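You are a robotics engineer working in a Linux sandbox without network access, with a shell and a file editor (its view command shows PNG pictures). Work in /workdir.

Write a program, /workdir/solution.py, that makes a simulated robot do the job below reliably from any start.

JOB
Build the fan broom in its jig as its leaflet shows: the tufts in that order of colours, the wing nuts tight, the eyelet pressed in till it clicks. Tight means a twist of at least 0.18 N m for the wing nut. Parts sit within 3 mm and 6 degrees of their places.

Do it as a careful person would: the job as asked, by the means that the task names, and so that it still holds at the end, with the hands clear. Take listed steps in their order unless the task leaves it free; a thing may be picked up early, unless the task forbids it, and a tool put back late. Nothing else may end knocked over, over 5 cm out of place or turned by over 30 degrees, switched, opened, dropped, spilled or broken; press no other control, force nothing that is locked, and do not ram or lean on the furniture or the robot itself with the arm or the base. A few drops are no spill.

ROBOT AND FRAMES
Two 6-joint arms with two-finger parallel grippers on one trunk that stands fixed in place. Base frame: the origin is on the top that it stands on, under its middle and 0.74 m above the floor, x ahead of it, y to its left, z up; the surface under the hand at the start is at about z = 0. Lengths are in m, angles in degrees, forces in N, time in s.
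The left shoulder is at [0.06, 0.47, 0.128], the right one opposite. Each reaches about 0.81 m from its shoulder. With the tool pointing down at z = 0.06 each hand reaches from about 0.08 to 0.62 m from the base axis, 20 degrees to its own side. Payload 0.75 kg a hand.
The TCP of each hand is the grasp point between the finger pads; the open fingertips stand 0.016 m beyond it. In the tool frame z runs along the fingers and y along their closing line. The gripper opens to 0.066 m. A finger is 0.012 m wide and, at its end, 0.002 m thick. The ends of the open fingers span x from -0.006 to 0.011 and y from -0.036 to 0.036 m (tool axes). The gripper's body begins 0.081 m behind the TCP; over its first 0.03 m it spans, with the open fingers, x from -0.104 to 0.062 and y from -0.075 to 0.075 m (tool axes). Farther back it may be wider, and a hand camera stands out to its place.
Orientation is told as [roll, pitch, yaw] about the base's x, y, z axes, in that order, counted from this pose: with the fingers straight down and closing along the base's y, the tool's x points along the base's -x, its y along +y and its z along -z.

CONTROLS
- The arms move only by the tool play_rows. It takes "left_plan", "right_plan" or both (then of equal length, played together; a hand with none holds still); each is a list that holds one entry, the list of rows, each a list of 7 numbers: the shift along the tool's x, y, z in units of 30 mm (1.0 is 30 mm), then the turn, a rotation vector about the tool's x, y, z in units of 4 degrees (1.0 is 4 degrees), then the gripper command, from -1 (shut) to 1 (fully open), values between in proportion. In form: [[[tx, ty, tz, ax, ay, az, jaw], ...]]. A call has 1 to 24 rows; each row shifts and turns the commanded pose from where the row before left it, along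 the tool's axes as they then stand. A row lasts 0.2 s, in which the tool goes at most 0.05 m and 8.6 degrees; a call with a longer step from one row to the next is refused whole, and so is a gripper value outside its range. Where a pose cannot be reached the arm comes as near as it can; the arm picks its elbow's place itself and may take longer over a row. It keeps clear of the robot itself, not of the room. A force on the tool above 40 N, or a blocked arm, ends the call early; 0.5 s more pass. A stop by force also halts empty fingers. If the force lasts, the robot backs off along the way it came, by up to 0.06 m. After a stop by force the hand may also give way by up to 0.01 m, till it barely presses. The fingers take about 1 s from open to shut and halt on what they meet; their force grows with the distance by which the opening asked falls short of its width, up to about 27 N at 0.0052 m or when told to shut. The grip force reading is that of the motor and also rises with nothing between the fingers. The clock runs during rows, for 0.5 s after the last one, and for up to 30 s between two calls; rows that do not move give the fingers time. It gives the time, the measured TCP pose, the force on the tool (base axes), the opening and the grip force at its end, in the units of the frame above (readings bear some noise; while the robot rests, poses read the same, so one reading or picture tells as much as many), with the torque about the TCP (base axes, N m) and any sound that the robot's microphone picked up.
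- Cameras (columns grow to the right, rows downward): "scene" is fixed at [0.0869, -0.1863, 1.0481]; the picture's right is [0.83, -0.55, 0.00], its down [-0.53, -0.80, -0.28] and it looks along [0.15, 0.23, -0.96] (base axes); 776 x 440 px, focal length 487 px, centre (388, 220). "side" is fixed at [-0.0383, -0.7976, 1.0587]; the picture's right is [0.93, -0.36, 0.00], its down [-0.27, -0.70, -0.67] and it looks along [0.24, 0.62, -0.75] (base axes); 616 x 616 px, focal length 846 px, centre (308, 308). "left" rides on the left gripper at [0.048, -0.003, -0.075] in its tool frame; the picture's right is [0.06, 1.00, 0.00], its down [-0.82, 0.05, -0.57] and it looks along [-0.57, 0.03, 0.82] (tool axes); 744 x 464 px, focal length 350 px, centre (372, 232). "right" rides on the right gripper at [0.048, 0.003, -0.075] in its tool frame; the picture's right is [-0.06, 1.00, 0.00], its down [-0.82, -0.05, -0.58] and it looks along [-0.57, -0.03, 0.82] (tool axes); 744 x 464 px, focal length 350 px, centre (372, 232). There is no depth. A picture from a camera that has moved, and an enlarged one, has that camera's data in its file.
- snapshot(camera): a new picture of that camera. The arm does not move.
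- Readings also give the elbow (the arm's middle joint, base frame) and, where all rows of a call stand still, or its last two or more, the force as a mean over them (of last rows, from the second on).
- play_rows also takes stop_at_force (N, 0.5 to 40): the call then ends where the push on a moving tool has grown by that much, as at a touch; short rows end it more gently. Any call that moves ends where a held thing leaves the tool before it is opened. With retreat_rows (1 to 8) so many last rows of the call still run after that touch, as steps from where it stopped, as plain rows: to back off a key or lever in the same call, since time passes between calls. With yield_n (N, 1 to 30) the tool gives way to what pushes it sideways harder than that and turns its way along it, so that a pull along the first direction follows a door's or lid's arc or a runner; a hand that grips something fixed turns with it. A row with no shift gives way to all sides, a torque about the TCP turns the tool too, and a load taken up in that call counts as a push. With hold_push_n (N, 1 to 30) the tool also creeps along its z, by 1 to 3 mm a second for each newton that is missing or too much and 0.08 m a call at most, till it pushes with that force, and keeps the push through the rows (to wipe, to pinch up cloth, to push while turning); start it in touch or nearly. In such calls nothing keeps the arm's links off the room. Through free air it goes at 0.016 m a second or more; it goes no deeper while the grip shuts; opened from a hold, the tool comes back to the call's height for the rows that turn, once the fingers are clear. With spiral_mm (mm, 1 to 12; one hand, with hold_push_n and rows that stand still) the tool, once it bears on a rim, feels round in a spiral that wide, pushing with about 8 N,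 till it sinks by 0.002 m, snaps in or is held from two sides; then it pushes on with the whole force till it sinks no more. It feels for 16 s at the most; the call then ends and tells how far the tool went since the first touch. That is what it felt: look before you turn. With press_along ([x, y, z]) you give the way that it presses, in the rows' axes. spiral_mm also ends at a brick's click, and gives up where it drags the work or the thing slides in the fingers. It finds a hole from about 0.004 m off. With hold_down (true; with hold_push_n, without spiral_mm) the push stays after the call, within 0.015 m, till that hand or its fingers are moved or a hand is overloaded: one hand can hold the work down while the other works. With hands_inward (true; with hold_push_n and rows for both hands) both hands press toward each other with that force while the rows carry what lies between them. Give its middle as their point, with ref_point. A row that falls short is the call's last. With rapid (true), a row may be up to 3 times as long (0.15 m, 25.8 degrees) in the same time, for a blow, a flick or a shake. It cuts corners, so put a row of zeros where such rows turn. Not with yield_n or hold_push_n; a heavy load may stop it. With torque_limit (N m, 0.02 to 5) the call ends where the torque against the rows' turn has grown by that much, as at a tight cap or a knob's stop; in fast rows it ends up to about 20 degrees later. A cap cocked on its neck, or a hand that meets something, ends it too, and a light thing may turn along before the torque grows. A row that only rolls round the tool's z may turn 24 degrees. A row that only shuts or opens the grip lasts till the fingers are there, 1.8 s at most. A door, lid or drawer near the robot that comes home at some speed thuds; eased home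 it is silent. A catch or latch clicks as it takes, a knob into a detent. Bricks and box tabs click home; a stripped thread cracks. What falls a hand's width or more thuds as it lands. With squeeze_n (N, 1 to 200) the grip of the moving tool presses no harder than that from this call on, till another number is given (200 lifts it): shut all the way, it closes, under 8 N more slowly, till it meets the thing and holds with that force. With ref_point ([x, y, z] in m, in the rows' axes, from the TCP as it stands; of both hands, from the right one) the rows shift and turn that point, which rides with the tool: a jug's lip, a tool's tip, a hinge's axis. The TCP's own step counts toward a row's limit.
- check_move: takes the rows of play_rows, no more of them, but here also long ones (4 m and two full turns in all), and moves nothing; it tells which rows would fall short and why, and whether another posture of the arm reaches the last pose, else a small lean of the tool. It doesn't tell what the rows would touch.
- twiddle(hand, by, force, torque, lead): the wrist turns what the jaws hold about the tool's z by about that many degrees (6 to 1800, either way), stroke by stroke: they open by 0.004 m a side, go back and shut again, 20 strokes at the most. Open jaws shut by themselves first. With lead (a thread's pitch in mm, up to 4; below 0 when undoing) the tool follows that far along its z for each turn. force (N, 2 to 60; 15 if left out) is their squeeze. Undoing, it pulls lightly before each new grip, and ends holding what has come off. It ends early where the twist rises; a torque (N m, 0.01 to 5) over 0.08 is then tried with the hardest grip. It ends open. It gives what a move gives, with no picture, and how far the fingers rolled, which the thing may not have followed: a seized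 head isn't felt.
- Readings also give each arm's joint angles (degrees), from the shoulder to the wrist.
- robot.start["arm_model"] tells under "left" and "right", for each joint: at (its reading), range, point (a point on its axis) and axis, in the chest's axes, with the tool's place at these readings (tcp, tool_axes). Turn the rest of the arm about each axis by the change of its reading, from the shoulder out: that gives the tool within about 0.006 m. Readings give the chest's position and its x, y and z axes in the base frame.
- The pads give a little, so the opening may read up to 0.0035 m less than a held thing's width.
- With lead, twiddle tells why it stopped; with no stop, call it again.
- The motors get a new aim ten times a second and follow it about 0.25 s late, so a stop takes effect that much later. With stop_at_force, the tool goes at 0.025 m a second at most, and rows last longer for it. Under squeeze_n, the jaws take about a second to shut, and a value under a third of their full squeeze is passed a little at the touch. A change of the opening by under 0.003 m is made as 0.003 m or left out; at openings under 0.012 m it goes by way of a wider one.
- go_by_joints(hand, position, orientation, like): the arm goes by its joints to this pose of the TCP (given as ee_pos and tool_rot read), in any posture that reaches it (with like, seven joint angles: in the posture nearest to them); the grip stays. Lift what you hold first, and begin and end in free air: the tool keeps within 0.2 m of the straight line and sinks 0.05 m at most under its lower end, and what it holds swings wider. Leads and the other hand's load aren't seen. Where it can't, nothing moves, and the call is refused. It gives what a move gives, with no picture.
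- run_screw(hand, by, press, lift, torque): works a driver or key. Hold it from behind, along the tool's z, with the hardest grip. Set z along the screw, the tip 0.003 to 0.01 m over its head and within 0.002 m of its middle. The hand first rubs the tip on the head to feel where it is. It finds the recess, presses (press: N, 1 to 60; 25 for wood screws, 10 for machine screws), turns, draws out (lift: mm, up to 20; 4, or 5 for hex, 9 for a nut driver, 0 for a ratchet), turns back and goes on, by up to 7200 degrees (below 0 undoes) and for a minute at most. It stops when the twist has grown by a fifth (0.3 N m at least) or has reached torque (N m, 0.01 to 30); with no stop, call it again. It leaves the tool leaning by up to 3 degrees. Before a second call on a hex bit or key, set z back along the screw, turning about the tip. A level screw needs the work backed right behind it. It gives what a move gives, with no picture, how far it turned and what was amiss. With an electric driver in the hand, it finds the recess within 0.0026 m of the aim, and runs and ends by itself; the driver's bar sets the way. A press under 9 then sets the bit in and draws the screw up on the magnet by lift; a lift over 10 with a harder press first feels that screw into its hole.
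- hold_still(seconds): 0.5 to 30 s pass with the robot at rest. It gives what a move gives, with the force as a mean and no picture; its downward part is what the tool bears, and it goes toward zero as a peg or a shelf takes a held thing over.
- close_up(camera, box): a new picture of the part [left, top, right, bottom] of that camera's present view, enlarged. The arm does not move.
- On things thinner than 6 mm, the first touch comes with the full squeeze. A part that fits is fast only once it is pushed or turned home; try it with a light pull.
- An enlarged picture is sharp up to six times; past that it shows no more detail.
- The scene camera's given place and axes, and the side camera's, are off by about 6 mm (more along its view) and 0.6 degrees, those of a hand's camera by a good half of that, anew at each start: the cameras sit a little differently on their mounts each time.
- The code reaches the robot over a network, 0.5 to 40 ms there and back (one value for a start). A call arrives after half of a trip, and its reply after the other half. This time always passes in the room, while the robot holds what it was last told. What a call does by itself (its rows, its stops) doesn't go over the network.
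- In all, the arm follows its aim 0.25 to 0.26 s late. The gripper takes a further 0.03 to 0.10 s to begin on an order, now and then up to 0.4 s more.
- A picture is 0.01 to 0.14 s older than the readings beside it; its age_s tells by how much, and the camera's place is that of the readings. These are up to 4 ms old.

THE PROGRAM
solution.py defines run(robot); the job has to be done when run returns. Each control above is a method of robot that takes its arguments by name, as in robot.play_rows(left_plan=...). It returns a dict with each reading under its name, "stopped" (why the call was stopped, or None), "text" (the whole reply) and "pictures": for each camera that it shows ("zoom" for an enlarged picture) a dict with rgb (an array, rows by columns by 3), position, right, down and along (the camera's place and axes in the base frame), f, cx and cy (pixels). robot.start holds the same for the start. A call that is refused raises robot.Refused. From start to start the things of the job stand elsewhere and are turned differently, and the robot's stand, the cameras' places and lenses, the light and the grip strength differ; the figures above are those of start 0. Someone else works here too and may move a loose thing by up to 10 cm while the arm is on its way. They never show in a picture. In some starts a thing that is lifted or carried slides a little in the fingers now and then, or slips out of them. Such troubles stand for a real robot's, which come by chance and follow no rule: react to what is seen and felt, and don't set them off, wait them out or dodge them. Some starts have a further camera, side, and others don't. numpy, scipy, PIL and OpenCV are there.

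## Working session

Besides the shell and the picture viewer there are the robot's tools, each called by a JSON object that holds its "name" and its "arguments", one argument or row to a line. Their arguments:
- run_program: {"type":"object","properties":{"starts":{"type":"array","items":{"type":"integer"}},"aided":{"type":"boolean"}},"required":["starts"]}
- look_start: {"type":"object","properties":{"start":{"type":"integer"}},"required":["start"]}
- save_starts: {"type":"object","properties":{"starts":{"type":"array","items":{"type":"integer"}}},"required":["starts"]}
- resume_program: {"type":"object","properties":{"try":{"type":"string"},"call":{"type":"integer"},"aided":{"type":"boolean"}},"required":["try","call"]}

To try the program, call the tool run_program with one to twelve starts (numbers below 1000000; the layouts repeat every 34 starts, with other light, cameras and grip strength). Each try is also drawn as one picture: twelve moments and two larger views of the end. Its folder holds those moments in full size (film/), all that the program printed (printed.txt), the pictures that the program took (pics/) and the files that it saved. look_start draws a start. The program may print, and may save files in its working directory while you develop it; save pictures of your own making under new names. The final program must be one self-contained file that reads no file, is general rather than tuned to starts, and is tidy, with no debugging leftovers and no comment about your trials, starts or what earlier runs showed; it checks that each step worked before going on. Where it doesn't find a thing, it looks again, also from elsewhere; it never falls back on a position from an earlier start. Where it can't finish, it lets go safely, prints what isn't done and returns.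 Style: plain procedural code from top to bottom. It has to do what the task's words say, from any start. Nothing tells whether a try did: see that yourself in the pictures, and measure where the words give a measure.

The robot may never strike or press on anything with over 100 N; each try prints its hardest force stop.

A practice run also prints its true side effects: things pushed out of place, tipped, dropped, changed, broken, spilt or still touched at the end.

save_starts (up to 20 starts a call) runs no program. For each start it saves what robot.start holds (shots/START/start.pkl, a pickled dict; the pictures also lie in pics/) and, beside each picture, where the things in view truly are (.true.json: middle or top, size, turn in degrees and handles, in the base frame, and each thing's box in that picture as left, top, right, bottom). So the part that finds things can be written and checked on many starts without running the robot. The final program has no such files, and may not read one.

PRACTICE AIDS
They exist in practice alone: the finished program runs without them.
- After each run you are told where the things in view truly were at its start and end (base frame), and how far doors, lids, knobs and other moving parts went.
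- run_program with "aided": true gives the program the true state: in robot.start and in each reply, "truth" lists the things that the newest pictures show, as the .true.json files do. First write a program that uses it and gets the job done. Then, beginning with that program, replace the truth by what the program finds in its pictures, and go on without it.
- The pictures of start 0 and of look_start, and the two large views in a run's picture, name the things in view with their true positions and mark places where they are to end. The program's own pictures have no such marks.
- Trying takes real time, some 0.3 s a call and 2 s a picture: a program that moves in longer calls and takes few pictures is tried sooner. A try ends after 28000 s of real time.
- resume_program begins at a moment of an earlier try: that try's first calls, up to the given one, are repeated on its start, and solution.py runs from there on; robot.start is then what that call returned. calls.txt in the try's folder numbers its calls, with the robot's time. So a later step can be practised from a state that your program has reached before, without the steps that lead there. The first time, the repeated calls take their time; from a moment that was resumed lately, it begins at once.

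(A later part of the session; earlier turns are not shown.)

```bash
cd /workdir; cat src/i_finish.py src/g_plan.py
```

```text
# ---------------------------------------------------------------- tightening the nuts and pressing the eyelet home

NUT_START, NUT_HOME = 51., 45.3
FORK, FORK_OPEN = 22., 50.
STROKE_END = 110.


def wrist_angle(hand):
    return SIGN[hand] * ARM[hand]['q'][5]


def over(hand, point, leaning):
    """The tool with the middle of its axis at a point, leaning towards its shoulder, the wrist at its middle."""
    return shift(*point) @ pointing(bearing(hand, point), -leaning)


def working_lean(point):
    """The hand that reaches a point most nearly from straight above, and how far it has to lean."""
    for leaning in range(0, 31, 2):
        for hand in sorted(HANDS, key=lambda hand: norm(point[:2] - shoulder(hand)[:2])):
            q = joints_for(hand, over(hand, point, leaning) @ shift(z=-TIP[2] - 30))
            if q is not None and q[2] > 40:
                return hand, leaning
    raise Trouble('no hand reaches a nut from above')


def look_at_nut(hand, part, stud):
    """The nut's pose on its stud as the hand's camera has it, and its height over the jig."""
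    jig = look_at_seat(hand, stud, ROOM['jig'])
    pic = close_look(hand, part, jig @ stud @ shift(z=NUT_HOME + 3), 12)
    fits = [fit_part(pic, part, jig @ stud @ flat(0, 0, yaw, z), 1.5) for z in (NUT_START, NUT_HOME) for yaw in range(0, 180, 20)]
    pose, share = max(fits, key=lambda fit: fit[1])
    if share < .4:
        forget(part, 'was not seen on its stud')
    part['pose'] = ROOM['jig'] @ inv(jig) @ pose
    return pose, (inv(jig) @ pose)[2, 3]


def feels_tight(hand, centre):
    """Turn slowly, with both fingers on the wings, till the twist is reached twice at the same place."""
    stops = []
    while len(stops) < 5:
        roll(hand, -12)
        settle(hand, centre @ turn('z', wrist_angle(hand) - SIGN[hand] * joints_for(hand, centre)[5]) @ shift(-2.5), .8, 3)
        if 'torque' not in (roll(hand, min(50, STROKE_END + 55 - wrist_angle(hand)), 2.1, torque_limit=.27) or ''):
            return False
        stops.append(wrist_angle(hand))
        if len(stops) > 1 and abs(stops[-1] - stops[-2]) < 6:
            return True
    return False


def tighten(part):
    """Spin a nut down with the fingers as a fork beside its wings, and make it tight; tells whether it is."""
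    stud = shift(*part['seat'][:2, 3])
    hand, leaning = working_lean(apply(ROOM['jig'] @ stud, (0, 0, 53)))
    height = 60 + leaning / 10
    take_turn(hand)
    ARM[hand]['jaw'] = FULL_OPEN
    travel(hand, over(hand, apply(ROOM['jig'] @ stud, (0, 0, height)), leaning) @ shift(z=7 - TIP[2] - 30))
    pose, foot = look_at_nut(hand, part, stud)
    centre = over(hand, apply(pose, (0, 0, height - foot)), leaning) @ shift(z=7 - TIP[2])

    def rolled(angle):
        return centre @ turn('z', angle - SIGN[hand] * joints_for(hand, centre)[5])

    along = wrap(heading(inv(rolled(0)) @ pose) + 10, 180) - 10
    ARM[hand]['jaw'] = FORK_OPEN
    slide(hand, rolled(along) @ shift(z=-30))
    go(hand, rolled(along), 6, .7)
    tight = False
    for stroke in range(24):
        jaws(hand, FORK)
        if ARM[hand]['width'] > FORK + 3:
            jaws(hand, FORK_OPEN)
            roll(hand, -60 if wrist_angle(hand) > -100 else 60)
            continue
        gentle = stroke > 2 * (foot - NUT_HOME) - 4
        stop = roll(hand, STROKE_END - wrist_angle(hand), 9 if gentle else 20, torque_limit=.1)
        tight = 'torque' in (stop or '') and feels_tight(hand, centre)
        roll(hand, -20)
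        jaws(hand, FORK_OPEN)
        if tight:
            break
        roll(hand, -180 if wrist_angle(hand) > 15 else -1)
        if stop:
            settle(hand, rolled(wrist_angle(hand)), .8, 3)
    back_off(hand, FORK_OPEN)
    return look_at_nut(hand, part, stud)[1] < NUT_HOME + 1.8 and tight


def press_home(part):
    """Press on the eyelet's head with the fingertips till it clicks; tells whether it did."""
    if 'snap' in ROOM['heard'] or 'click' in ROOM['heard']:
        return True
    hand, leaning = working_lean(apply(part['pose'], (0, 0, 21)))
    arm, touching = ARM[hand], shift(-TIP[0], 0, -TIP[2])
    take_turn(hand)
    arm['jaw'] = FULL_OPEN
    travel(hand, over(hand, apply(part['pose'], (0, 0, 21)), leaning) @ touching @ shift(z=-25))
    pose, share = fit_part(close_look(hand, part, part['pose'], 8), part, part['pose'], 2)
    if share < .35:
        forget(part, 'was not seen in its hole')
    top = over(hand, apply(pose, (0, 0, 21)), leaning) @ touching
    jaws(hand, 14)
    go(hand, top @ shift(z=-2), 8, .6)
    call('play_rows', **{hand + '_plan': [[[0., 0., 0., 0., 0., 0., arm['jaw'] / 33 - 1]] * 14]}, hold_push_n=30)
    resync(hand)
    for depth in (14, 18, 23):
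        if 'snap' not in ROOM['heard'] and 'click' not in ROOM['heard']:
            play(hand, [arm['sent'] @ shift(z=depth)], depth / 3)
            resync(hand)
    back_off(hand, 14)
    return 'snap' in ROOM['heard'] or 'click' in ROOM['heard']


# ---------------------------------------------------------------- the job

TUFTS = ((0, BLUE), (-1, YELLOW), (1, YELLOW), (-2, RED), (2, RED), (-3, GREEN), (3, GREEN))


def list_parts():
    """The parts in the leaflet's order, each with its seat in the jig."""
    parts = [make_part('tuft', colour, turn('z', -slot * SLOT_PITCH) @ shift(0, SLOT_END + .2, 27)) for slot, colour in TUFTS]
    parts.append(make_part('clamp', seat=shift(z=FAN_TOP)))
    parts += [make_part(kind, seat=shift(*stud, z)) for kind, z in (('washer', CLAMP_TOP), ('nut', NUT_START)) for stud in STUDS]
    return parts + [make_part('eyelet', seat=shift(*EYE_HOLE, 19.5))]


def fit_in(part):
    """Seat a part if it does not sit yet, and make it fast if it needs that; tells whether it is finished."""
    if not part['done']:
        ROOM['heard'] = ''
        if not bring(part):
            return False
    return {'nut': tighten, 'eyelet': press_home}.get(part['kind'], bool)(part)


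def keep_trying(step, part, tries):
    """Repeat a step till it has worked; gives None, or why it did not."""
    reason = f'the {name(part)} did not go into place'
    for _ in range(tries):
        try:
            recover()
            if step(part):
                return None
        except Trouble as trouble:
            reason = str(trouble)
    return reason


def build():
    """Do the steps in order; gives None, or what is not done and why."""
    search(PARTS)
    for part in PARTS:
        if is_in_the_way(part):
            keep_trying(lambda part: bring(part, aside=True), part, 5)
    for number, part in enumerate(PARTS):
        reason = keep_trying(fit_in, part, 14)
        if reason:
            return ', '.join(name(part) for part in PARTS[number:]) + f' ({reason})'
    return None


def run(robot):
    PARTS[:] = list_parts()
    try:
        set_up(robot)
        undone = build()
    except Trouble as trouble:
        undone = f'the broom ({trouble})'
    for step in (recover, lambda: park('left'), lambda: park('right')):
        try:
            step()
        except Trouble as trouble:
            print(f'While clearing the hands: {trouble}.')
    print(f'Not done: {undone}.' if undone else 'The broom is built.')
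# ---------------------------------------------------------------- choosing holds and resting places

DETOUR = 4.


def grip(point, depth, width, spare, yaw, pitch, roll=0, cost=0., seats=True, frame=np.eye(4)):
    """A way to hold a part: the tool's pose on it, with the fingertips so deep beyond the point they press on."""
    return dict(pose=shift(*point) @ frame @ pointing(yaw, pitch, roll) @ shift(-TIP[0], 0, depth - TIP[2]), depth=depth,
                width=width, opening=min(FULL_OPEN, width + 2 * spare), cost=cost + (roll / 12) ** 2, seats=seats)


HOLDS = {
    'tuft': [grip((0, along, 0), depth, 13.8, spare, yaw, pitch, roll, cost + 1.5 * (yaw > 0), along > 40)
             for along, depth, spare, cost in ((48, 3.5, 5.5, 0), (54, 2.5, 2.5, 4), (12, 2.5, 2.5, 6), (70, 2.5, 2.5, 12))
             for yaw in (90, -90) for pitch in range(-30, 31, 10) for roll in (-16, -8, 0, 8, 16)],
    'clamp': [grip((*polar(101, angle), 4.5), 2.5, 56, 5, yaw - angle, pitch, cost=abs(angle) / 4)
              for angle in (0, -20, 20) for yaw in (0, 180) for pitch in range(-18, 19, 6)],
    'washer': [grip((0, 0, 1.3), 3, 22, 6, 90, pitch, cost=.3 * (pitch < 0)) for pitch in range(-24, 41, 8)]
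    + [grip((0, 0, 1.3), 1.1, 22, spare, 90, 0, cost=12 - spare) for spare in (6, 2.5)],
    'nut': [grip((0, 0, 5), 2.5, 14, 7, 0, pitch) for pitch in range(-25, 26, 5)]
    + [grip((0, 0, 16), 3, 36, spare, 90, pitch, cost=7 - spare, seats=False) for spare in (7, 3) for pitch in range(-135, 136, 5)]
    + [grip((0, 0, 9), 2, 12, 9, yaw, pitch, cost=3, seats=False, frame=turn('x', 90)) for yaw in (0, 180) for pitch in range(-30, 31, 10)],
    'eyelet': [grip((0, 0, 17), 3, 23, spare, 90, pitch, cost=6 - spare, seats=abs(pitch) < 45)
               for spare in (6, 2.5) for pitch in [*range(-40, 41, 8), *range(50, 311, 10)]]}
TIPPING = {'nut': 20, 'eyelet': 10}


def obstacles(without):
    """The jig and all the parts but one."""
    return ROOM['fittings'] + hulls(part for part in PARTS if part is not without)


def seated_hulls(parts):
    """The room that these parts will take up in the jig."""
    return hulls(dict(part, pose=ROOM['jig'] @ part['seat']) for part in parts)


def effort(hand, pose, opening, solids):
    """How awkward it is to work at this pose of the tool, and to come and go; infinite where it cannot be done."""
    joints = []
    for stop in (pose, shift(z=28) @ pose, pose @ shift(z=-45)):
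        joints.append(joints_for(hand, stop))
        if joints[-1] is None:
            return np.inf
    points = np.vstack([BODY, finger_points(opening)])
    heights = apply(pose, points[:, :3])[:, 2] - points[:, 3]
    far = min(heights[:len(BODY)].min(), clearance(hand, joints[0], ROOM['tall'], points))
    if heights.min() < .1 or far < 6:
        return np.inf
    room = distance(solids, apply(pose, points[:, :3])) - 1.2 * points[:, 3]
    near = room.min()
    if near < -2 or room[points[:, 2] > TIP[2] - 1].min() < .3:
        return np.inf
    stretch = max(0, 60 - min(q[2] for q in joints)) / 14
    tightness = 3 / (max(near, 0) + .5) + 10 * max(-near, 0) + 20 / far
    return (lean(pose) / 20) ** 2 + stretch ** 2 + tightness + (max(abs(q[5]) for q in joints) / 160) ** 8


def easiest(grasps, poses, solids, bound=np.inf):
    """The cheapest of some (cost, hand, hold) at one of some (cost, pose) of the part, as (cost, hand, hold, pose)."""
    best = (bound, None, None, None)
    for cost, hand, hold, *_ in grasps:
        for extra, pose in poses:
            down = -pose[2, :3] @ hold['pose'][:3, 2]
            if down > .5 and cost + extra + 16 * (1 - down) < best[0]:
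                total = cost + extra + effort(hand, pose @ hold['pose'], hold['opening'], solids)
                best = (total, hand, hold, pose) if total < best[0] else best
    return best


def usable(holds, poses, solids):
    """Each hand and hold that can be used at one of these poses of the part, as (cost, hand, hold, pose), easiest first."""
    found = [easiest([(hold['cost'], hand, hold)], [(0, pose) for pose in poses], solids) for hand in HANDS for hold in holds]
    return sorted((grasp for grasp in found if grasp[1]), key=lambda grasp: grasp[0])


def is_in_the_way(part):
    """Whether the parts that go in before this one would hem it in."""
    before = seated_hulls(itertools.takewhile(lambda other: other is not part, PARTS))
    if part['pose'] is None or not before or distance(before, middle_of(part)[None])[0] > 150:
        return False
    now, later = ([grasp[0] for grasp in usable(HOLDS[part['kind']], alike(part, part['pose']), solids)] + [99]
                  for solids in (obstacles(part), obstacles(part) + before))
    return later[0] > now[0] + 1.5


def resting_places(part, hands, near, solids):
    """Poses in which the part can be put down on the table, free of all else and handy for these hands."""
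    cells, solids = table_cells(), solids + ROOM['tall']
    room = distance(solids, cells)
    reach = np.array([norm(cells[:, :2] - shoulder(hand)[:2], axis=1) for hand in hands])
    cost = (np.maximum(reach - 470, 0) + np.maximum(280 - reach, 0)).sum(0) / 30 + norm(cells - near, axis=1) / 200
    cost = np.where((room > 30) & (cells[:, 0] > 40), cost + 250 / np.maximum(room, 1), np.inf)
    spots = 0
    while cost.min() < np.inf and spots < 12:
        spot, poses = cells[cost.argmin()], []
        for rest, span in RESTS[part['kind']][:2]:
            footprint = (np.argwhere(paint([corners for corners, _ in part['solids']], rest, 180, 6))[:, ::-1] - 30) * 6.
            places = [flat(*spot[:2], yaw) for yaw in range(0, span, 20)]
            poses += [place @ rest for place in places
                      if distance(solids, apply(place, np.c_[footprint, np.full(len(footprint), 5)])).min() > 10]
        cost[norm(cells - spot, axis=1) < (45 if poses else 5)] = np.inf
        spots += bool(poses)
        yield from poses


def releases(part, rest):
    """The (cost, pose) in which the part can be let go so that it comes to this rest."""
    most = TIPPING.get(part['kind'], 0) * (lean(rest) < 1)
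    return [((tip / 8) ** 2, shift(z=7 * np.sin(np.radians(abs(tip)))) @ pose @ turn('x', tip))
            for tip in sorted(range(-most, most + 1, 5), key=abs) for pose in alike(part, rest)]


def plan(part, seats, aside=False):
    """The next move of a part, straight to a seat or to a rest from which that is easier.

    Gives the hand, the hold, the part's pose as that hold counts it, the pose to bring it to, and whether that is a seat.
    """
    solids, holds = obstacles(part), HOLDS[part['kind']]
    takes = usable(holds, alike(part, part['pose']), solids)
    gives = usable([hold for hold in holds if hold['seats']], seats, solids)
    if not takes or not gives:
        raise Trouble(f'no hold on the {part["kind"]} is within reach')
    best = min(((take[0] + give[0] - take[2]['cost'], *take[1:], give[3], True) for take in takes for give in gives
                if take[1] == give[1] and take[2] is give[2] and not aside), key=lambda move: move[0], default=(np.inf,))
    least = DETOUR + takes[0][0] + gives[0][0]
    later = solids + seated_hulls(PARTS)
    for rest in resting_places(part, {takes[0][1], gives[0][1]}, middle_of(part), later) if best[0] > least + 2 else ():
        bound = best[0] - DETOUR - takes[0][0]
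        onward = easiest(gives[:24], [(0, pose) for pose in alike(part, rest)], later, min(bound, 90 + lean(rest) / 9))[0]
        cost, hand, hold, release = easiest(takes, releases(part, rest), solids, best[0] - DETOUR - onward)
        if hand and onward < bound:
            start = next(take[3] for take in takes if take[1] == hand and take[2] is hold)
            best = DETOUR + onward + cost, hand, hold, start, release, False
    if best[0] == np.inf:
        raise Trouble(f'no way was found to carry the {part["kind"]}')
    ROOM['plan cost'] = best[0]
    return best[1:]
```

```bash
cd /workdir; cat src/f_search.py src/b_models.py
```

```text
# ---------------------------------------------------------------- recognising the parts

SHAPES = {'clamp': clamp_solids, 'washer': washer_solids, 'nut': nut_solids, 'eyelet': eyelet_solids}
MIDDLE = {'tuft': (0, 31, 0), 'clamp': (0, 101, 4.5), 'washer': (0, 0, 1.3), 'nut': (0, 0, 10), 'eyelet': (0, 0, 14)}
METAL = ('washer', 'nut', 'eyelet')
# The ways a part can rest on a level face, each with the span of headings over which it looks different.
RESTS = {'tuft': [(shift(0, -31, 7), 360)], 'clamp': [(shift(0, -101), 360)], 'washer': [(np.eye(4), 1)],
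         'nut': [(np.eye(4), 180), (shift(0, 10, 7) @ turn('x', 90), 360)],
         'eyelet': [(np.eye(4), 1), (shift(0, 14, 11.5) @ turn('x', 90), 360), (shift(z=21) @ turn('x', 180), 1)]}


def make_part(kind, colour=None, seat=None):
    solids = tuft_solids(colour) if kind == 'tuft' else SHAPES[kind]()
    model = make_model(solids, *{'tuft': (2, DULL, .5), 'clamp': (3, DULL)}.get(kind, [1]))
    pieces = {'tuft': [corners for corners, _ in solids], 'clamp': arc(73, 129, 54, 0, 9, 4)}.get(kind, [model['corners']])
    return dict(kind=kind, colour=colour, solids=solids, model=model, pieces=pieces, seat=seat,
                pose=None, last=None, done=False)


def middle_of(part, pose=None):
    return apply(part['pose'] if pose is None else pose, MIDDLE[part['kind']])


def alike(part, pose):
    """The poses in which the part looks the same as in this one."""
    step = {'washer': 15, 'eyelet': 15, 'nut': 180}.get(part['kind'], 360)
    return [pose @ turn('z', angle) for angle in range(0, 360, step)]


def hulls(parts):
    return [faces(apply(part['pose'], piece)) for part in parts if part['pose'] is not None for piece in part['pieces']]


def floors(point, radius):
    """The heights of the level faces within this radius of a point, the highest first."""
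    clamps = [part for part in PARTS if part['done'] and part['kind'] == 'clamp']
    levels = [(CLAMP_TOP, hulls(clamps))] * len(clamps)
    levels += [(z, [solid for solid in ROOM['fittings'] if solid_top(solid) > z - 1]) for z in (HANDLE_TOP, 12)]
    return [z for z, solids in levels if distance(solids, np.array([(*point[:2], z - 1)]))[0] < radius] + [0]


def solid_top(solid):
    return -solid[solid[:, 2].argmax(), 3]


def on_level(pic, pixels, height):
    """Where the rays through these pixels meet the level plane at this height."""
    rays = np.c_[(pixels - pic['centre']) / pic['f'], np.ones(len(pixels))] @ pic['pose'][:3, :3].T
    return pic['pose'][:3, 3] + rays * (height - pic['pose'][2, 3]) / rays[:, 2:]


def edge_field(rgb, seen, softness):
    """Each cell's edge as a complex number: up to 1 long, at twice the angle of the edge's normal."""
    down, across = np.gradient(np.log(cv2.GaussianBlur(rgb, (0, 0), .6) + 12), axis=(0, 1))
    field = ((across + 1j * down) ** 2).sum(2)
    return field / (np.abs(field) + softness ** 2) * cv2.erode(seen.astype(np.uint8), np.ones((3, 3)))


def standouts(pic, area, height):
    """Small grey things with edges in many directions, the plainest first."""
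    rgb, seen, places = top_view(pic, area, height, 2)
    field = edge_field(rgb, seen, .08) * likeness(cv2.GaussianBlur(rgb, (0, 0), 1), STEEL, .12)
    size, real, imaginary = (cv2.GaussianBlur(np.float32(a), (0, 0), 4) for a in (np.abs(field), field.real, field.imag))
    score = size - np.hypot(real, imaginary)
    peaks = (score == cv2.dilate(score, np.ones((13, 13)))) & (score > .08)
    return places[peaks][np.argsort(-score[peaks])]


def match_outline(pic, model, poses, middle, radius, extent, cell):
    """For each pose, the best match of the model's outline with the picture, shifted by up to the radius, as (score, pose)."""
    steps, half, whole = round(radius / cell), round(extent / cell), dict(pic, free=np.ones_like(pic['free']))
    area = np.repeat(middle[:2], 2) + np.tile((-steps - half, steps + half + .5), 2) * cell
    field, size = edge_field(*top_view(pic, area, middle[2], cell)[:2], .04), 2 * steps + 1
    for pose in poses:
        shown, normals, _ = outline(model, whole, pose)
        if len(shown) > 10:
            pixels = project(pic, model['points'][shown], pose)[0]
            at, ahead = ((on_level(pic, p, middle[2]) - middle) @ (1, 1j, 0) / cell for p in (pixels, pixels + normals[:, ::-1] * (1, -1)))
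            columns, rows = (np.clip(a.round(), -half, half).astype(int) + half for a in (at.real, at.imag))
            weights = -np.exp(-2j * np.angle(ahead - at)) / len(shown)
            score = sum((field[v:v + size, u:u + size] * w).real for u, v, w in zip(columns, rows, weights))
            v, u = np.unravel_index(score.argmax(), score.shape)
            yield score[v, u], shift((u - steps) * cell, (v - steps) * cell) @ pose


def spot_metal(pic, part, point, radius):
    """The best match of a metal part near this point, as (score, pose)."""
    best = (0., None)
    for floor in floors(point, radius + 12):
        middle = on_level(pic, project(pic, point[None])[0], floor + 8)[0]
        poses = (flat(*middle[:2], yaw, floor) @ rest for rest, span in RESTS[part['kind']] for yaw in range(0, span, 10))
        for score, pose in match_outline(pic, part['model'], poses, middle, radius, 28, 1):
            if score > best[0] and floors(middle_of(part, pose), 7)[0] == floor:
                best = score, pose
    return best


def spot_coloured(pic, part, area, floor=0):
    """Matches of a tuft's binding or of the clamp by their colour, as (score, pose), the best first."""
    colour, rest, cell = part['solids'][0][1], RESTS[part['kind']][0][0], 2.5
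    coloured = [corners for corners, material in part['solids'] if material == colour]
    radius = norm(apply(rest, np.vstack(coloured))[:, :2], axis=1).max() + 14
    rgb, seen, places = top_view(pic, np.add(area, np.array([-1, 1, -1, 1]) * radius), floor + 8, cell)

    def stencil(yaw):
        inner = paint(coloured, turn('z', yaw) @ rest, radius, cell)
        around = cv2.dilate(inner, np.ones((9, 9))) - cv2.dilate(inner, np.ones((3, 3)))
        inner = cv2.erode(inner, np.ones((2, 2)))
        return [inner / inner.sum() - around / around.sum()]

    score, yaws = best_matches([np.where(seen, likeness(rgb, colour, .17), .35)], stencil, range(0, 360, 5))
    score *= ((places[..., :2] >= area[::2]) & (places[..., :2] <= area[1::2])).all(2)
    while score.max() > .35:
        peak = np.unravel_index(score.argmax(), score.shape)
        poses = [flat(*places[peak][:2], yaws[peak] + flip, floor) @ rest for flip in (0, 180)]
        yield score[peak], max(poses, key=lambda pose: straw_at(pic, pose)) if part['kind'] == 'tuft' else poses[0]
        score[norm(places - places[peak], axis=2) < radius] = 0


def straw_at(pic, pose):
    """How much the picture looks like straw, in colour and grain, where a tuft in this pose has its straw."""
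    x, y = np.meshgrid(np.arange(-12, 12.1, .75), np.arange(64, 110, 1.5))
    pixels = project(pic, np.stack([x, y, np.full(x.shape, 3.)], -1), pose)[0]
    seen = cv2.erode(in_view(pic, pixels).astype(np.uint8), np.ones((3, 3))) > 0
    if (seen & (np.abs(x) < 4)).sum() < 30:
        return .6
    rgb = sample(pic['rgb'], np.clip(pixels, -9, 9999))
    along, across = np.minimum(np.abs(np.gradient(np.log(rgb.mean(2) + 12))), .15)
    return 20 * (across - along)[seen].mean() + likeness(rgb, STRAW, .08)[seen & (np.abs(x) < 4)].mean()


def fit_part(pic, part, guess, doubt, tilt=1., height=2.5):
    """A part's pose fitted to the picture, and the share of its outline that fits."""
    middle = middle_of(part, guess)
    reaches = np.array((2, 1.2, .6, .3, 0)) * doubt * pic['f'] / project(pic, middle)[1]
    doubts = doubt, doubt, height, tilt, tilt, 2 * doubt
    pose, share, count = fit_model(part['model'], pic, guess, doubts, reaches, shift(*middle))[:3]
    return pose, share * (count > 20)


def fit_coloured(pic, part, guess, **doubts):
    """The pose of a tuft or the clamp that lies about where it is guessed, or None."""
    area = np.repeat(middle_of(part, guess)[:2], 2) + (-20, 20, -20, 20)
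    spots = spot_coloured(pic, part, area, (guess @ inv(RESTS[part['kind']][0][0]))[2, 3])
    fits = (fit_part(pic, part, pose, 4, **doubts) for pose in [pose for _, pose in itertools.islice(spots, 1)] + [guess])
    return next((pose for pose, share in fits if share > .5), None)


def levelled(part, pose):
    """The pose with the height and lean of the rest that it is near, if it is near one."""
    floor = floors(middle_of(part, pose), 7)[0]
    for (rest, _), same in itertools.product(RESTS[part['kind']], alike(part, pose)):
        place = same @ inv(rest)
        if place[2, 2] > .991 and abs(place[2, 3] - floor) < 5:
            return flat(*(middle_of(part, pose)[:2]), heading(place), floor) @ rest
    return pose


def is_dark(pic, part, pose):
    """Whether the part is much darker than what lies around it, as the eyelet is."""
    corners, middle = apply(pose, part['model']['corners']), middle_of(part, pose)
    inner, outer = (sample(pic['rgb'], project(pic, points[None])[0]).mean(2)
                    for points in (middle + (corners - middle) * .8, np.c_[circle(32, middle[:2], 32), np.zeros(32)]))
    return np.median(inner) < .5 * np.median(outer)


def recognise(pic, point, radius, parts):
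    """Which of these metal parts is near this point, as (score, kind, pose); a score under 1 means none."""
    best = (0., None, None)
    for kind, part in {part['kind']: part for part in parts}.items():
        score, pose = spot_metal(pic, part, point, radius)
        if score > .3 and is_dark(pic, part, pose) == (kind == 'eyelet'):
            pose, share = fit_part(pic, part, pose, 2)
            best = max(best, (score + share - .15 * (kind == 'washer'), kind, pose), key=lambda match: match[0])
    return best


# ---------------------------------------------------------------- searching the table

def table_cells():
    """Points of the table top where a part can lie."""
    x, y = np.meshgrid(np.arange(-90, ROOM['jig'][0, 3] + 380, 20.), ROOM['jig'][1, 3] + np.arange(-535, 710, 20.))
    cells = np.c_[x.ravel(), y.ravel(), np.full(x.size, 9.)]
    reached = np.min([norm(cells[:, :2] - shoulder(hand)[:2], axis=1) for hand in HANDS], 0) < 740
    return cells[reached & (distance(ROOM['tall'], cells) > 0)]


def in_sight(lens, points, solids):
    """Which points the camera sees well, from above and past these solids."""
    pixels, depth = project(lens, points)
    rays = lens['pose'][:3, 3] - points
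    good = in_view(lens, pixels) & (depth > 20) & (norm(rays[:, :2], axis=1) < 1.2 * rays[:, 2])
    for share in (0, .05, .12, .25, .5):
        good[good] = distance(solids, points[good] + rays[good] * share) > 0
    return good


def scan(camera, cells):
    """Take a picture and enter the missing parts that it shows among these cells."""
    pic = take(camera)
    screens = ROOM['tall'] + [faces(arm_hull(hand)) for hand in HANDS if hand != camera]
    shown = in_sight(pic, cells, screens)
    if not shown.any():
        return
    area = np.c_[cells[shown, :2].min(0) - 15, cells[shown, :2].max(0) + 15].ravel()

    def is_new(point, kind):
        known = hulls(part for part in PARTS if not part['done'] or kind == part['kind'])
        return (norm(cells[:, :2] - point[:2], axis=1).min() < 25 and in_sight(pic, point[None], screens)[0]
                and sum(norm(point[:2] - place[:2]) < 12 for what, place in ROOM['mistakes'] if what == kind) <= (camera in HANDS)
                and (not known or distance(known, point[None])[0] > 2))

    def enter(score, kind, pose):
        for part in missing(kind)[:1]:
            if score > 1.05 and is_new(middle_of(part, pose), kind):
                part['pose'] = levelled(part, pose)

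    for part in sorted(missing('clamp', 'tuft'), key=lambda part: part['kind']):
        part['pose'] = next((pose for score, pose in spot_coloured(pic, part, area)
                             if score > .5 and is_new(middle_of(part, pose), part['kind'])), None)
    closes, doubtful = [], []
    for point in [point for point in standouts(pic, area, 9) if is_new(point, None)][:40]:
        if missing(*METAL) and is_new(point, None):
            around = point + prism(circle(32, corners=4), 0, 0)
            if not any(in_view(close, project(close, around)[0]).all() for close in closes):
                closes.append(take_close(camera, around, 8))
            close = max(closes, key=lambda close: in_view(close, project(close, around)[0]).sum())
            doubtful.append(recognise(close, point, 14, missing(*METAL)))
            if doubtful[-1][0] > 1.4:
                enter(*doubtful.pop())
    for match in sorted(doubtful, key=lambda match: -match[0]):
        enter(*match)


def missing(*kinds):
    return [part for part in PARTS if part['pose'] is None and part['kind'] in kinds]


def sweep(cells, height):
    """Bring a hand's camera over these cells, view by view; gives that hand each time."""
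    views = []
    for hand in HANDS:
        lens = dict(CAMERA[hand], pose=ARM[hand]['mount'], free=CAMERA[hand]['free'].copy())
        hide_fingers(lens, np.eye(4), FULL_OPEN)
        lens['free'] = cv2.erode(lens['free'], np.ones((61, 61)), borderValue=0)
        for angle, radius, turned, pitch in itertools.product(range(-60, 125, 15), (220, 320, 420, 500), (0, 90, -90), (0, 22)):
            pose = flat(*shoulder(hand)[:2], angle * SIGN[hand], height) @ shift(radius) @ pointing(turned, pitch)
            if is_free(hand, pose, 25):
                views.append((hand, pose, in_sight(dict(lens, pose=pose @ ARM[hand]['mount']), cells, ROOM['tall'])))
    left, chosen = np.ones(len(cells), bool), []
    while views:
        hand, pose, seen = max(views, key=lambda view: (view[2] & left).sum())
        if (seen & left).sum() < 4:
            break
        left &= ~seen
        chosen.append((hand, pose))
    for hand in sorted(HANDS, key=lambda hand: (hand == 'left') != bool(missing('tuft'))):
        for pose in [pose for who, pose in chosen if who == hand]:
            ARM[hand]['jaw'] = FULL_OPEN
            take_turn(hand)
            travel(hand, pose)
            yield hand


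def cameras(near):
    """Ever new views of the table as (camera, cells): around a point first, then from the fixed cameras, then all over."""
    cells = table_cells()
    if near is not None:
        around = cells[norm(cells[:, :2] - near[:2], axis=1) < 135]
        yield from ((hand, around) for hand in sweep(around, 170))
    cells = cells[distance(ROOM['low'][1:], cells) > 0]
    for hand in HANDS:
        park(hand)
    yield from ((camera, cells) for camera in ROOM['fixed'])
    yield from ((hand, cells) for hand in sweep(cells, 260))


def search(parts, near=None):
    """Look till these parts are found."""
    for camera, cells in cameras(near):
        scan(camera, cells)
        if all(part['pose'] is not None for part in parts):
            return True
    ROOM['mistakes'] = []
    return False


# ---------------------------------------------------------------- shapes of the things

TABLE, WOOD, BROWN, RED, YELLOW, GREEN, BLUE, STRAW, STEEL, HUB, HOLE, DULL, UNSURE = range(13)
TINTS = np.array([(0, 0, 0), (.17, .36, 0), (.38, .25, 0), (.68, .06, 0), (.07, .72, 0), (-.34, .66, 0), (-.35, -.47, 0),
                  (.11, .19, 0), (0, -.03, 0), (0, -.03, 0), (.38, .25, 0), (.2, .2, 0), (0, 0, 0)])
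PLATE = [(35, -110), (125.4, 59.8), (164, 169.3), (65, 242.2)]
PLATE += [(-x, y) for x, y in PLATE[::-1]]
STUDS = [polar(112, 47.7), (0, 83), polar(112, -47.7)]
STUD_TOP, CLAMP_TOP, FAN_TOP, HANDLE_TOP = 55., 42.7, 33.7, 30.
EYE_HOLE = (0, -85)
SLOT_PITCH, SLOT_END = 12, 94.3
WING = [(5, 1), (8, 1), (16, 8), (18, 16), (15, 20.15), (8.9, 18.1), (5, 9.1)]


def prism(outline, bottom, top):
    return np.array([(x, y, z) for z in (bottom, top) for x, y in outline], float)


def circle(radius, middle=(0, 0), corners=16):
    return np.array([polar(radius, angle) for angle in np.arange(corners) * 360 / corners]) + middle


def block(x0, x1, y0, y1, bottom, top):
    return prism([(x0, y0), (x1, y0), (x1, y1), (x0, y1)], bottom, top)


def lathed(profile, middle=(0, 0), corners=16):
    """A round body from (radius, height) pairs."""
    return np.array([(x, y, z) for radius, z in profile for x, y in circle(radius, middle, corners)])


def arc(inner, outer, half, bottom, top, pieces):
    angles = np.linspace(-half, half, pieces + 1)
    return [prism([polar(inner, a), polar(outer, a), polar(outer, b), polar(inner, b)], bottom, top)
            for a, b in zip(angles, angles[1:])]


def ring(inner, outer, bottom, top, chamfer):
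    """A ring with chamfered rims, in convex pieces."""
    section = [point for r, s in ((inner, 1), (outer, -1)) for z, t in ((bottom, 1), (top, -1))
               for point in ((r + s * chamfer, z), (r, z + t * chamfer))]
    return [np.array([(*polar(r, angle + side), z) for r, z in section for side in (0, 15)]) for angle in range(0, 360, 15)]


def make_model(solids, spacing, backdrop=TABLE, rough=0.):
    """Faces and evenly spaced edge points of a list of convex (corners, material) solids with so rough a surface."""
    planes, points, tangents, owners = [], [], [], []
    for corners, material in solids:
        hull = ConvexHull(corners)
        planes.append(hull.equations[np.unique(hull.equations.round(3) + 0., axis=0, return_index=True)[1]])
        for face, neighbours in enumerate(hull.neighbors if material != UNSURE else []):
            for k, other in enumerate(neighbours):
                if other > face and hull.equations[face, :3] @ hull.equations[other, :3] < .9999:
                    start, end = corners[np.delete(hull.simplices[face], k)]
                    count = max(1, round(norm(end - start) / spacing))
                    points += [start + (end - start) * (i + .5) / count for i in range(count)]
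                    tangents += [(end - start) / norm(end - start)] * count
                    owners += [material] * count
    return dict(planes=np.vstack(planes).astype(np.float32), firsts=np.cumsum([0] + [len(p) for p in planes[:-1]]),
                materials=np.array([material for _, material in solids]), points=np.array(points),
                tangents=np.array(tangents), owners=np.array(owners), corners=np.vstack([corners for corners, _ in solids]),
                backdrop=backdrop, rough=rough)


def slot_wall(slot, side, radius):
    return apply(turn('z', -slot * SLOT_PITCH), [8.5 * side, np.sqrt(radius ** 2 - 8.5 ** 2), 0])[:2]


def stud_solid(foot, middle=(0, 0), corners=12):
    return lathed([(2.95, foot), (2.95, STUD_TOP - 1.5), (2, STUD_TOP)], middle, corners)


def jig_solids():
    stock = arc(73, SLOT_END, 54.2, 12, 33.5, 12) + arc(93.5, 130.1, 54.2, 12, 20, 12)
    stock += [block(-13, 13, -70, 76, 12, HANDLE_TOP), block(-15, 15, -100, -70, 12, HANDLE_TOP)]
    stock += [prism([slot_wall(k, 1, 93.5), slot_wall(k, 1, 129.4), slot_wall(k + 1, -1, 129.4),
                     slot_wall(k + 1, -1, 93.5)], 12, 32) for k in range(-3, 3)]
    wood = [prism(PLATE, 0, 12), block(-14.8, 14.8, -110, -100.5, 12, 23.5)] + arc(200.5, 215.6, 43.1, 12, 20.4, 10)
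    pins = []
    for side in (-1, 1):
        stock.append(prism([slot_wall(3 * side, side, 93.5), slot_wall(3 * side, side, 129.3), polar(130.1, 45 * side),
                            polar(130.1, 54.2 * side), polar(93.5, 54.2 * side)], 12, 33.5))
        wood += [block(14 * side, 27.8 * side, y - 12.3, y + 12.3, 12, 23.5) for y in (22.1, -47.9)]
        pins += [prism(circle(4.4, (x * side, y), 12), 12, top) for x, y, top in ((70.1, 19.8, 13), (102.7, 88.9, 24))]
    beside = [block(121, 129, -205, -35, 0, 12), block(113, 137, -205, -35, 0, 3), block(20, 60, -195, -155, 0, 22)]
    studs, hole = [stud_solid(FAN_TOP, stud) for stud in STUDS], [prism(circle(6.5, EYE_HOLE, 24), 13, HANDLE_TOP + .02)]
    groups = (stock, BROWN), (studs, STEEL), (hole, HOLE), (wood, WOOD), (pins, HUB), (beside, UNSURE)
    return [(solid, material) for group, material in groups for solid in group]


def tuft_solids(colour):
    """A tuft along y, from its butt at the origin."""
    along_y = turn('x', -90)
    straw = np.vstack([lathed([(6.5, 75)], corners=8), lathed([(1, 170)], corners=8) * (19, 7, 1)])
    return [(apply(along_y, lathed([(6.8, 2.3), (6.8, 59.7)])), colour),
            (apply(along_y, lathed([(5.2, 0), (5.6, 75)])), DULL), (apply(along_y, straw), UNSURE)]


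def clamp_solids():
    holes = [prism(circle(3.75, stud), -.02, 9.02) for stud in STUDS]
    return [(s, RED) for s in arc(73, 129, 54, 0, 9, 24)] + [(s, DULL) for s in holes]


def washer_solids():
    return [(s, STEEL) for s in ring(3.5, 11, 0, 2.6, .5)]


def nut_solids():
    wing = np.array([(x, y, z) for x, z in WING for y in (-1.75, 1.75)])
    return [(wing, STEEL), (wing * (-1, 1, 1), STEEL)] + [(s, HUB) for s in ring(3.35, 7, 0, 9.1, .5)]


def eyelet_solids():
    shank = [lathed([(5.1, 0), (6.4, 2.1), (6.4, 12)], corners=24)]
    return [(s, STEEL) for s in ring(4, 11.5, 12, 21, .5)] + [(s, HUB) for s in shank]
```

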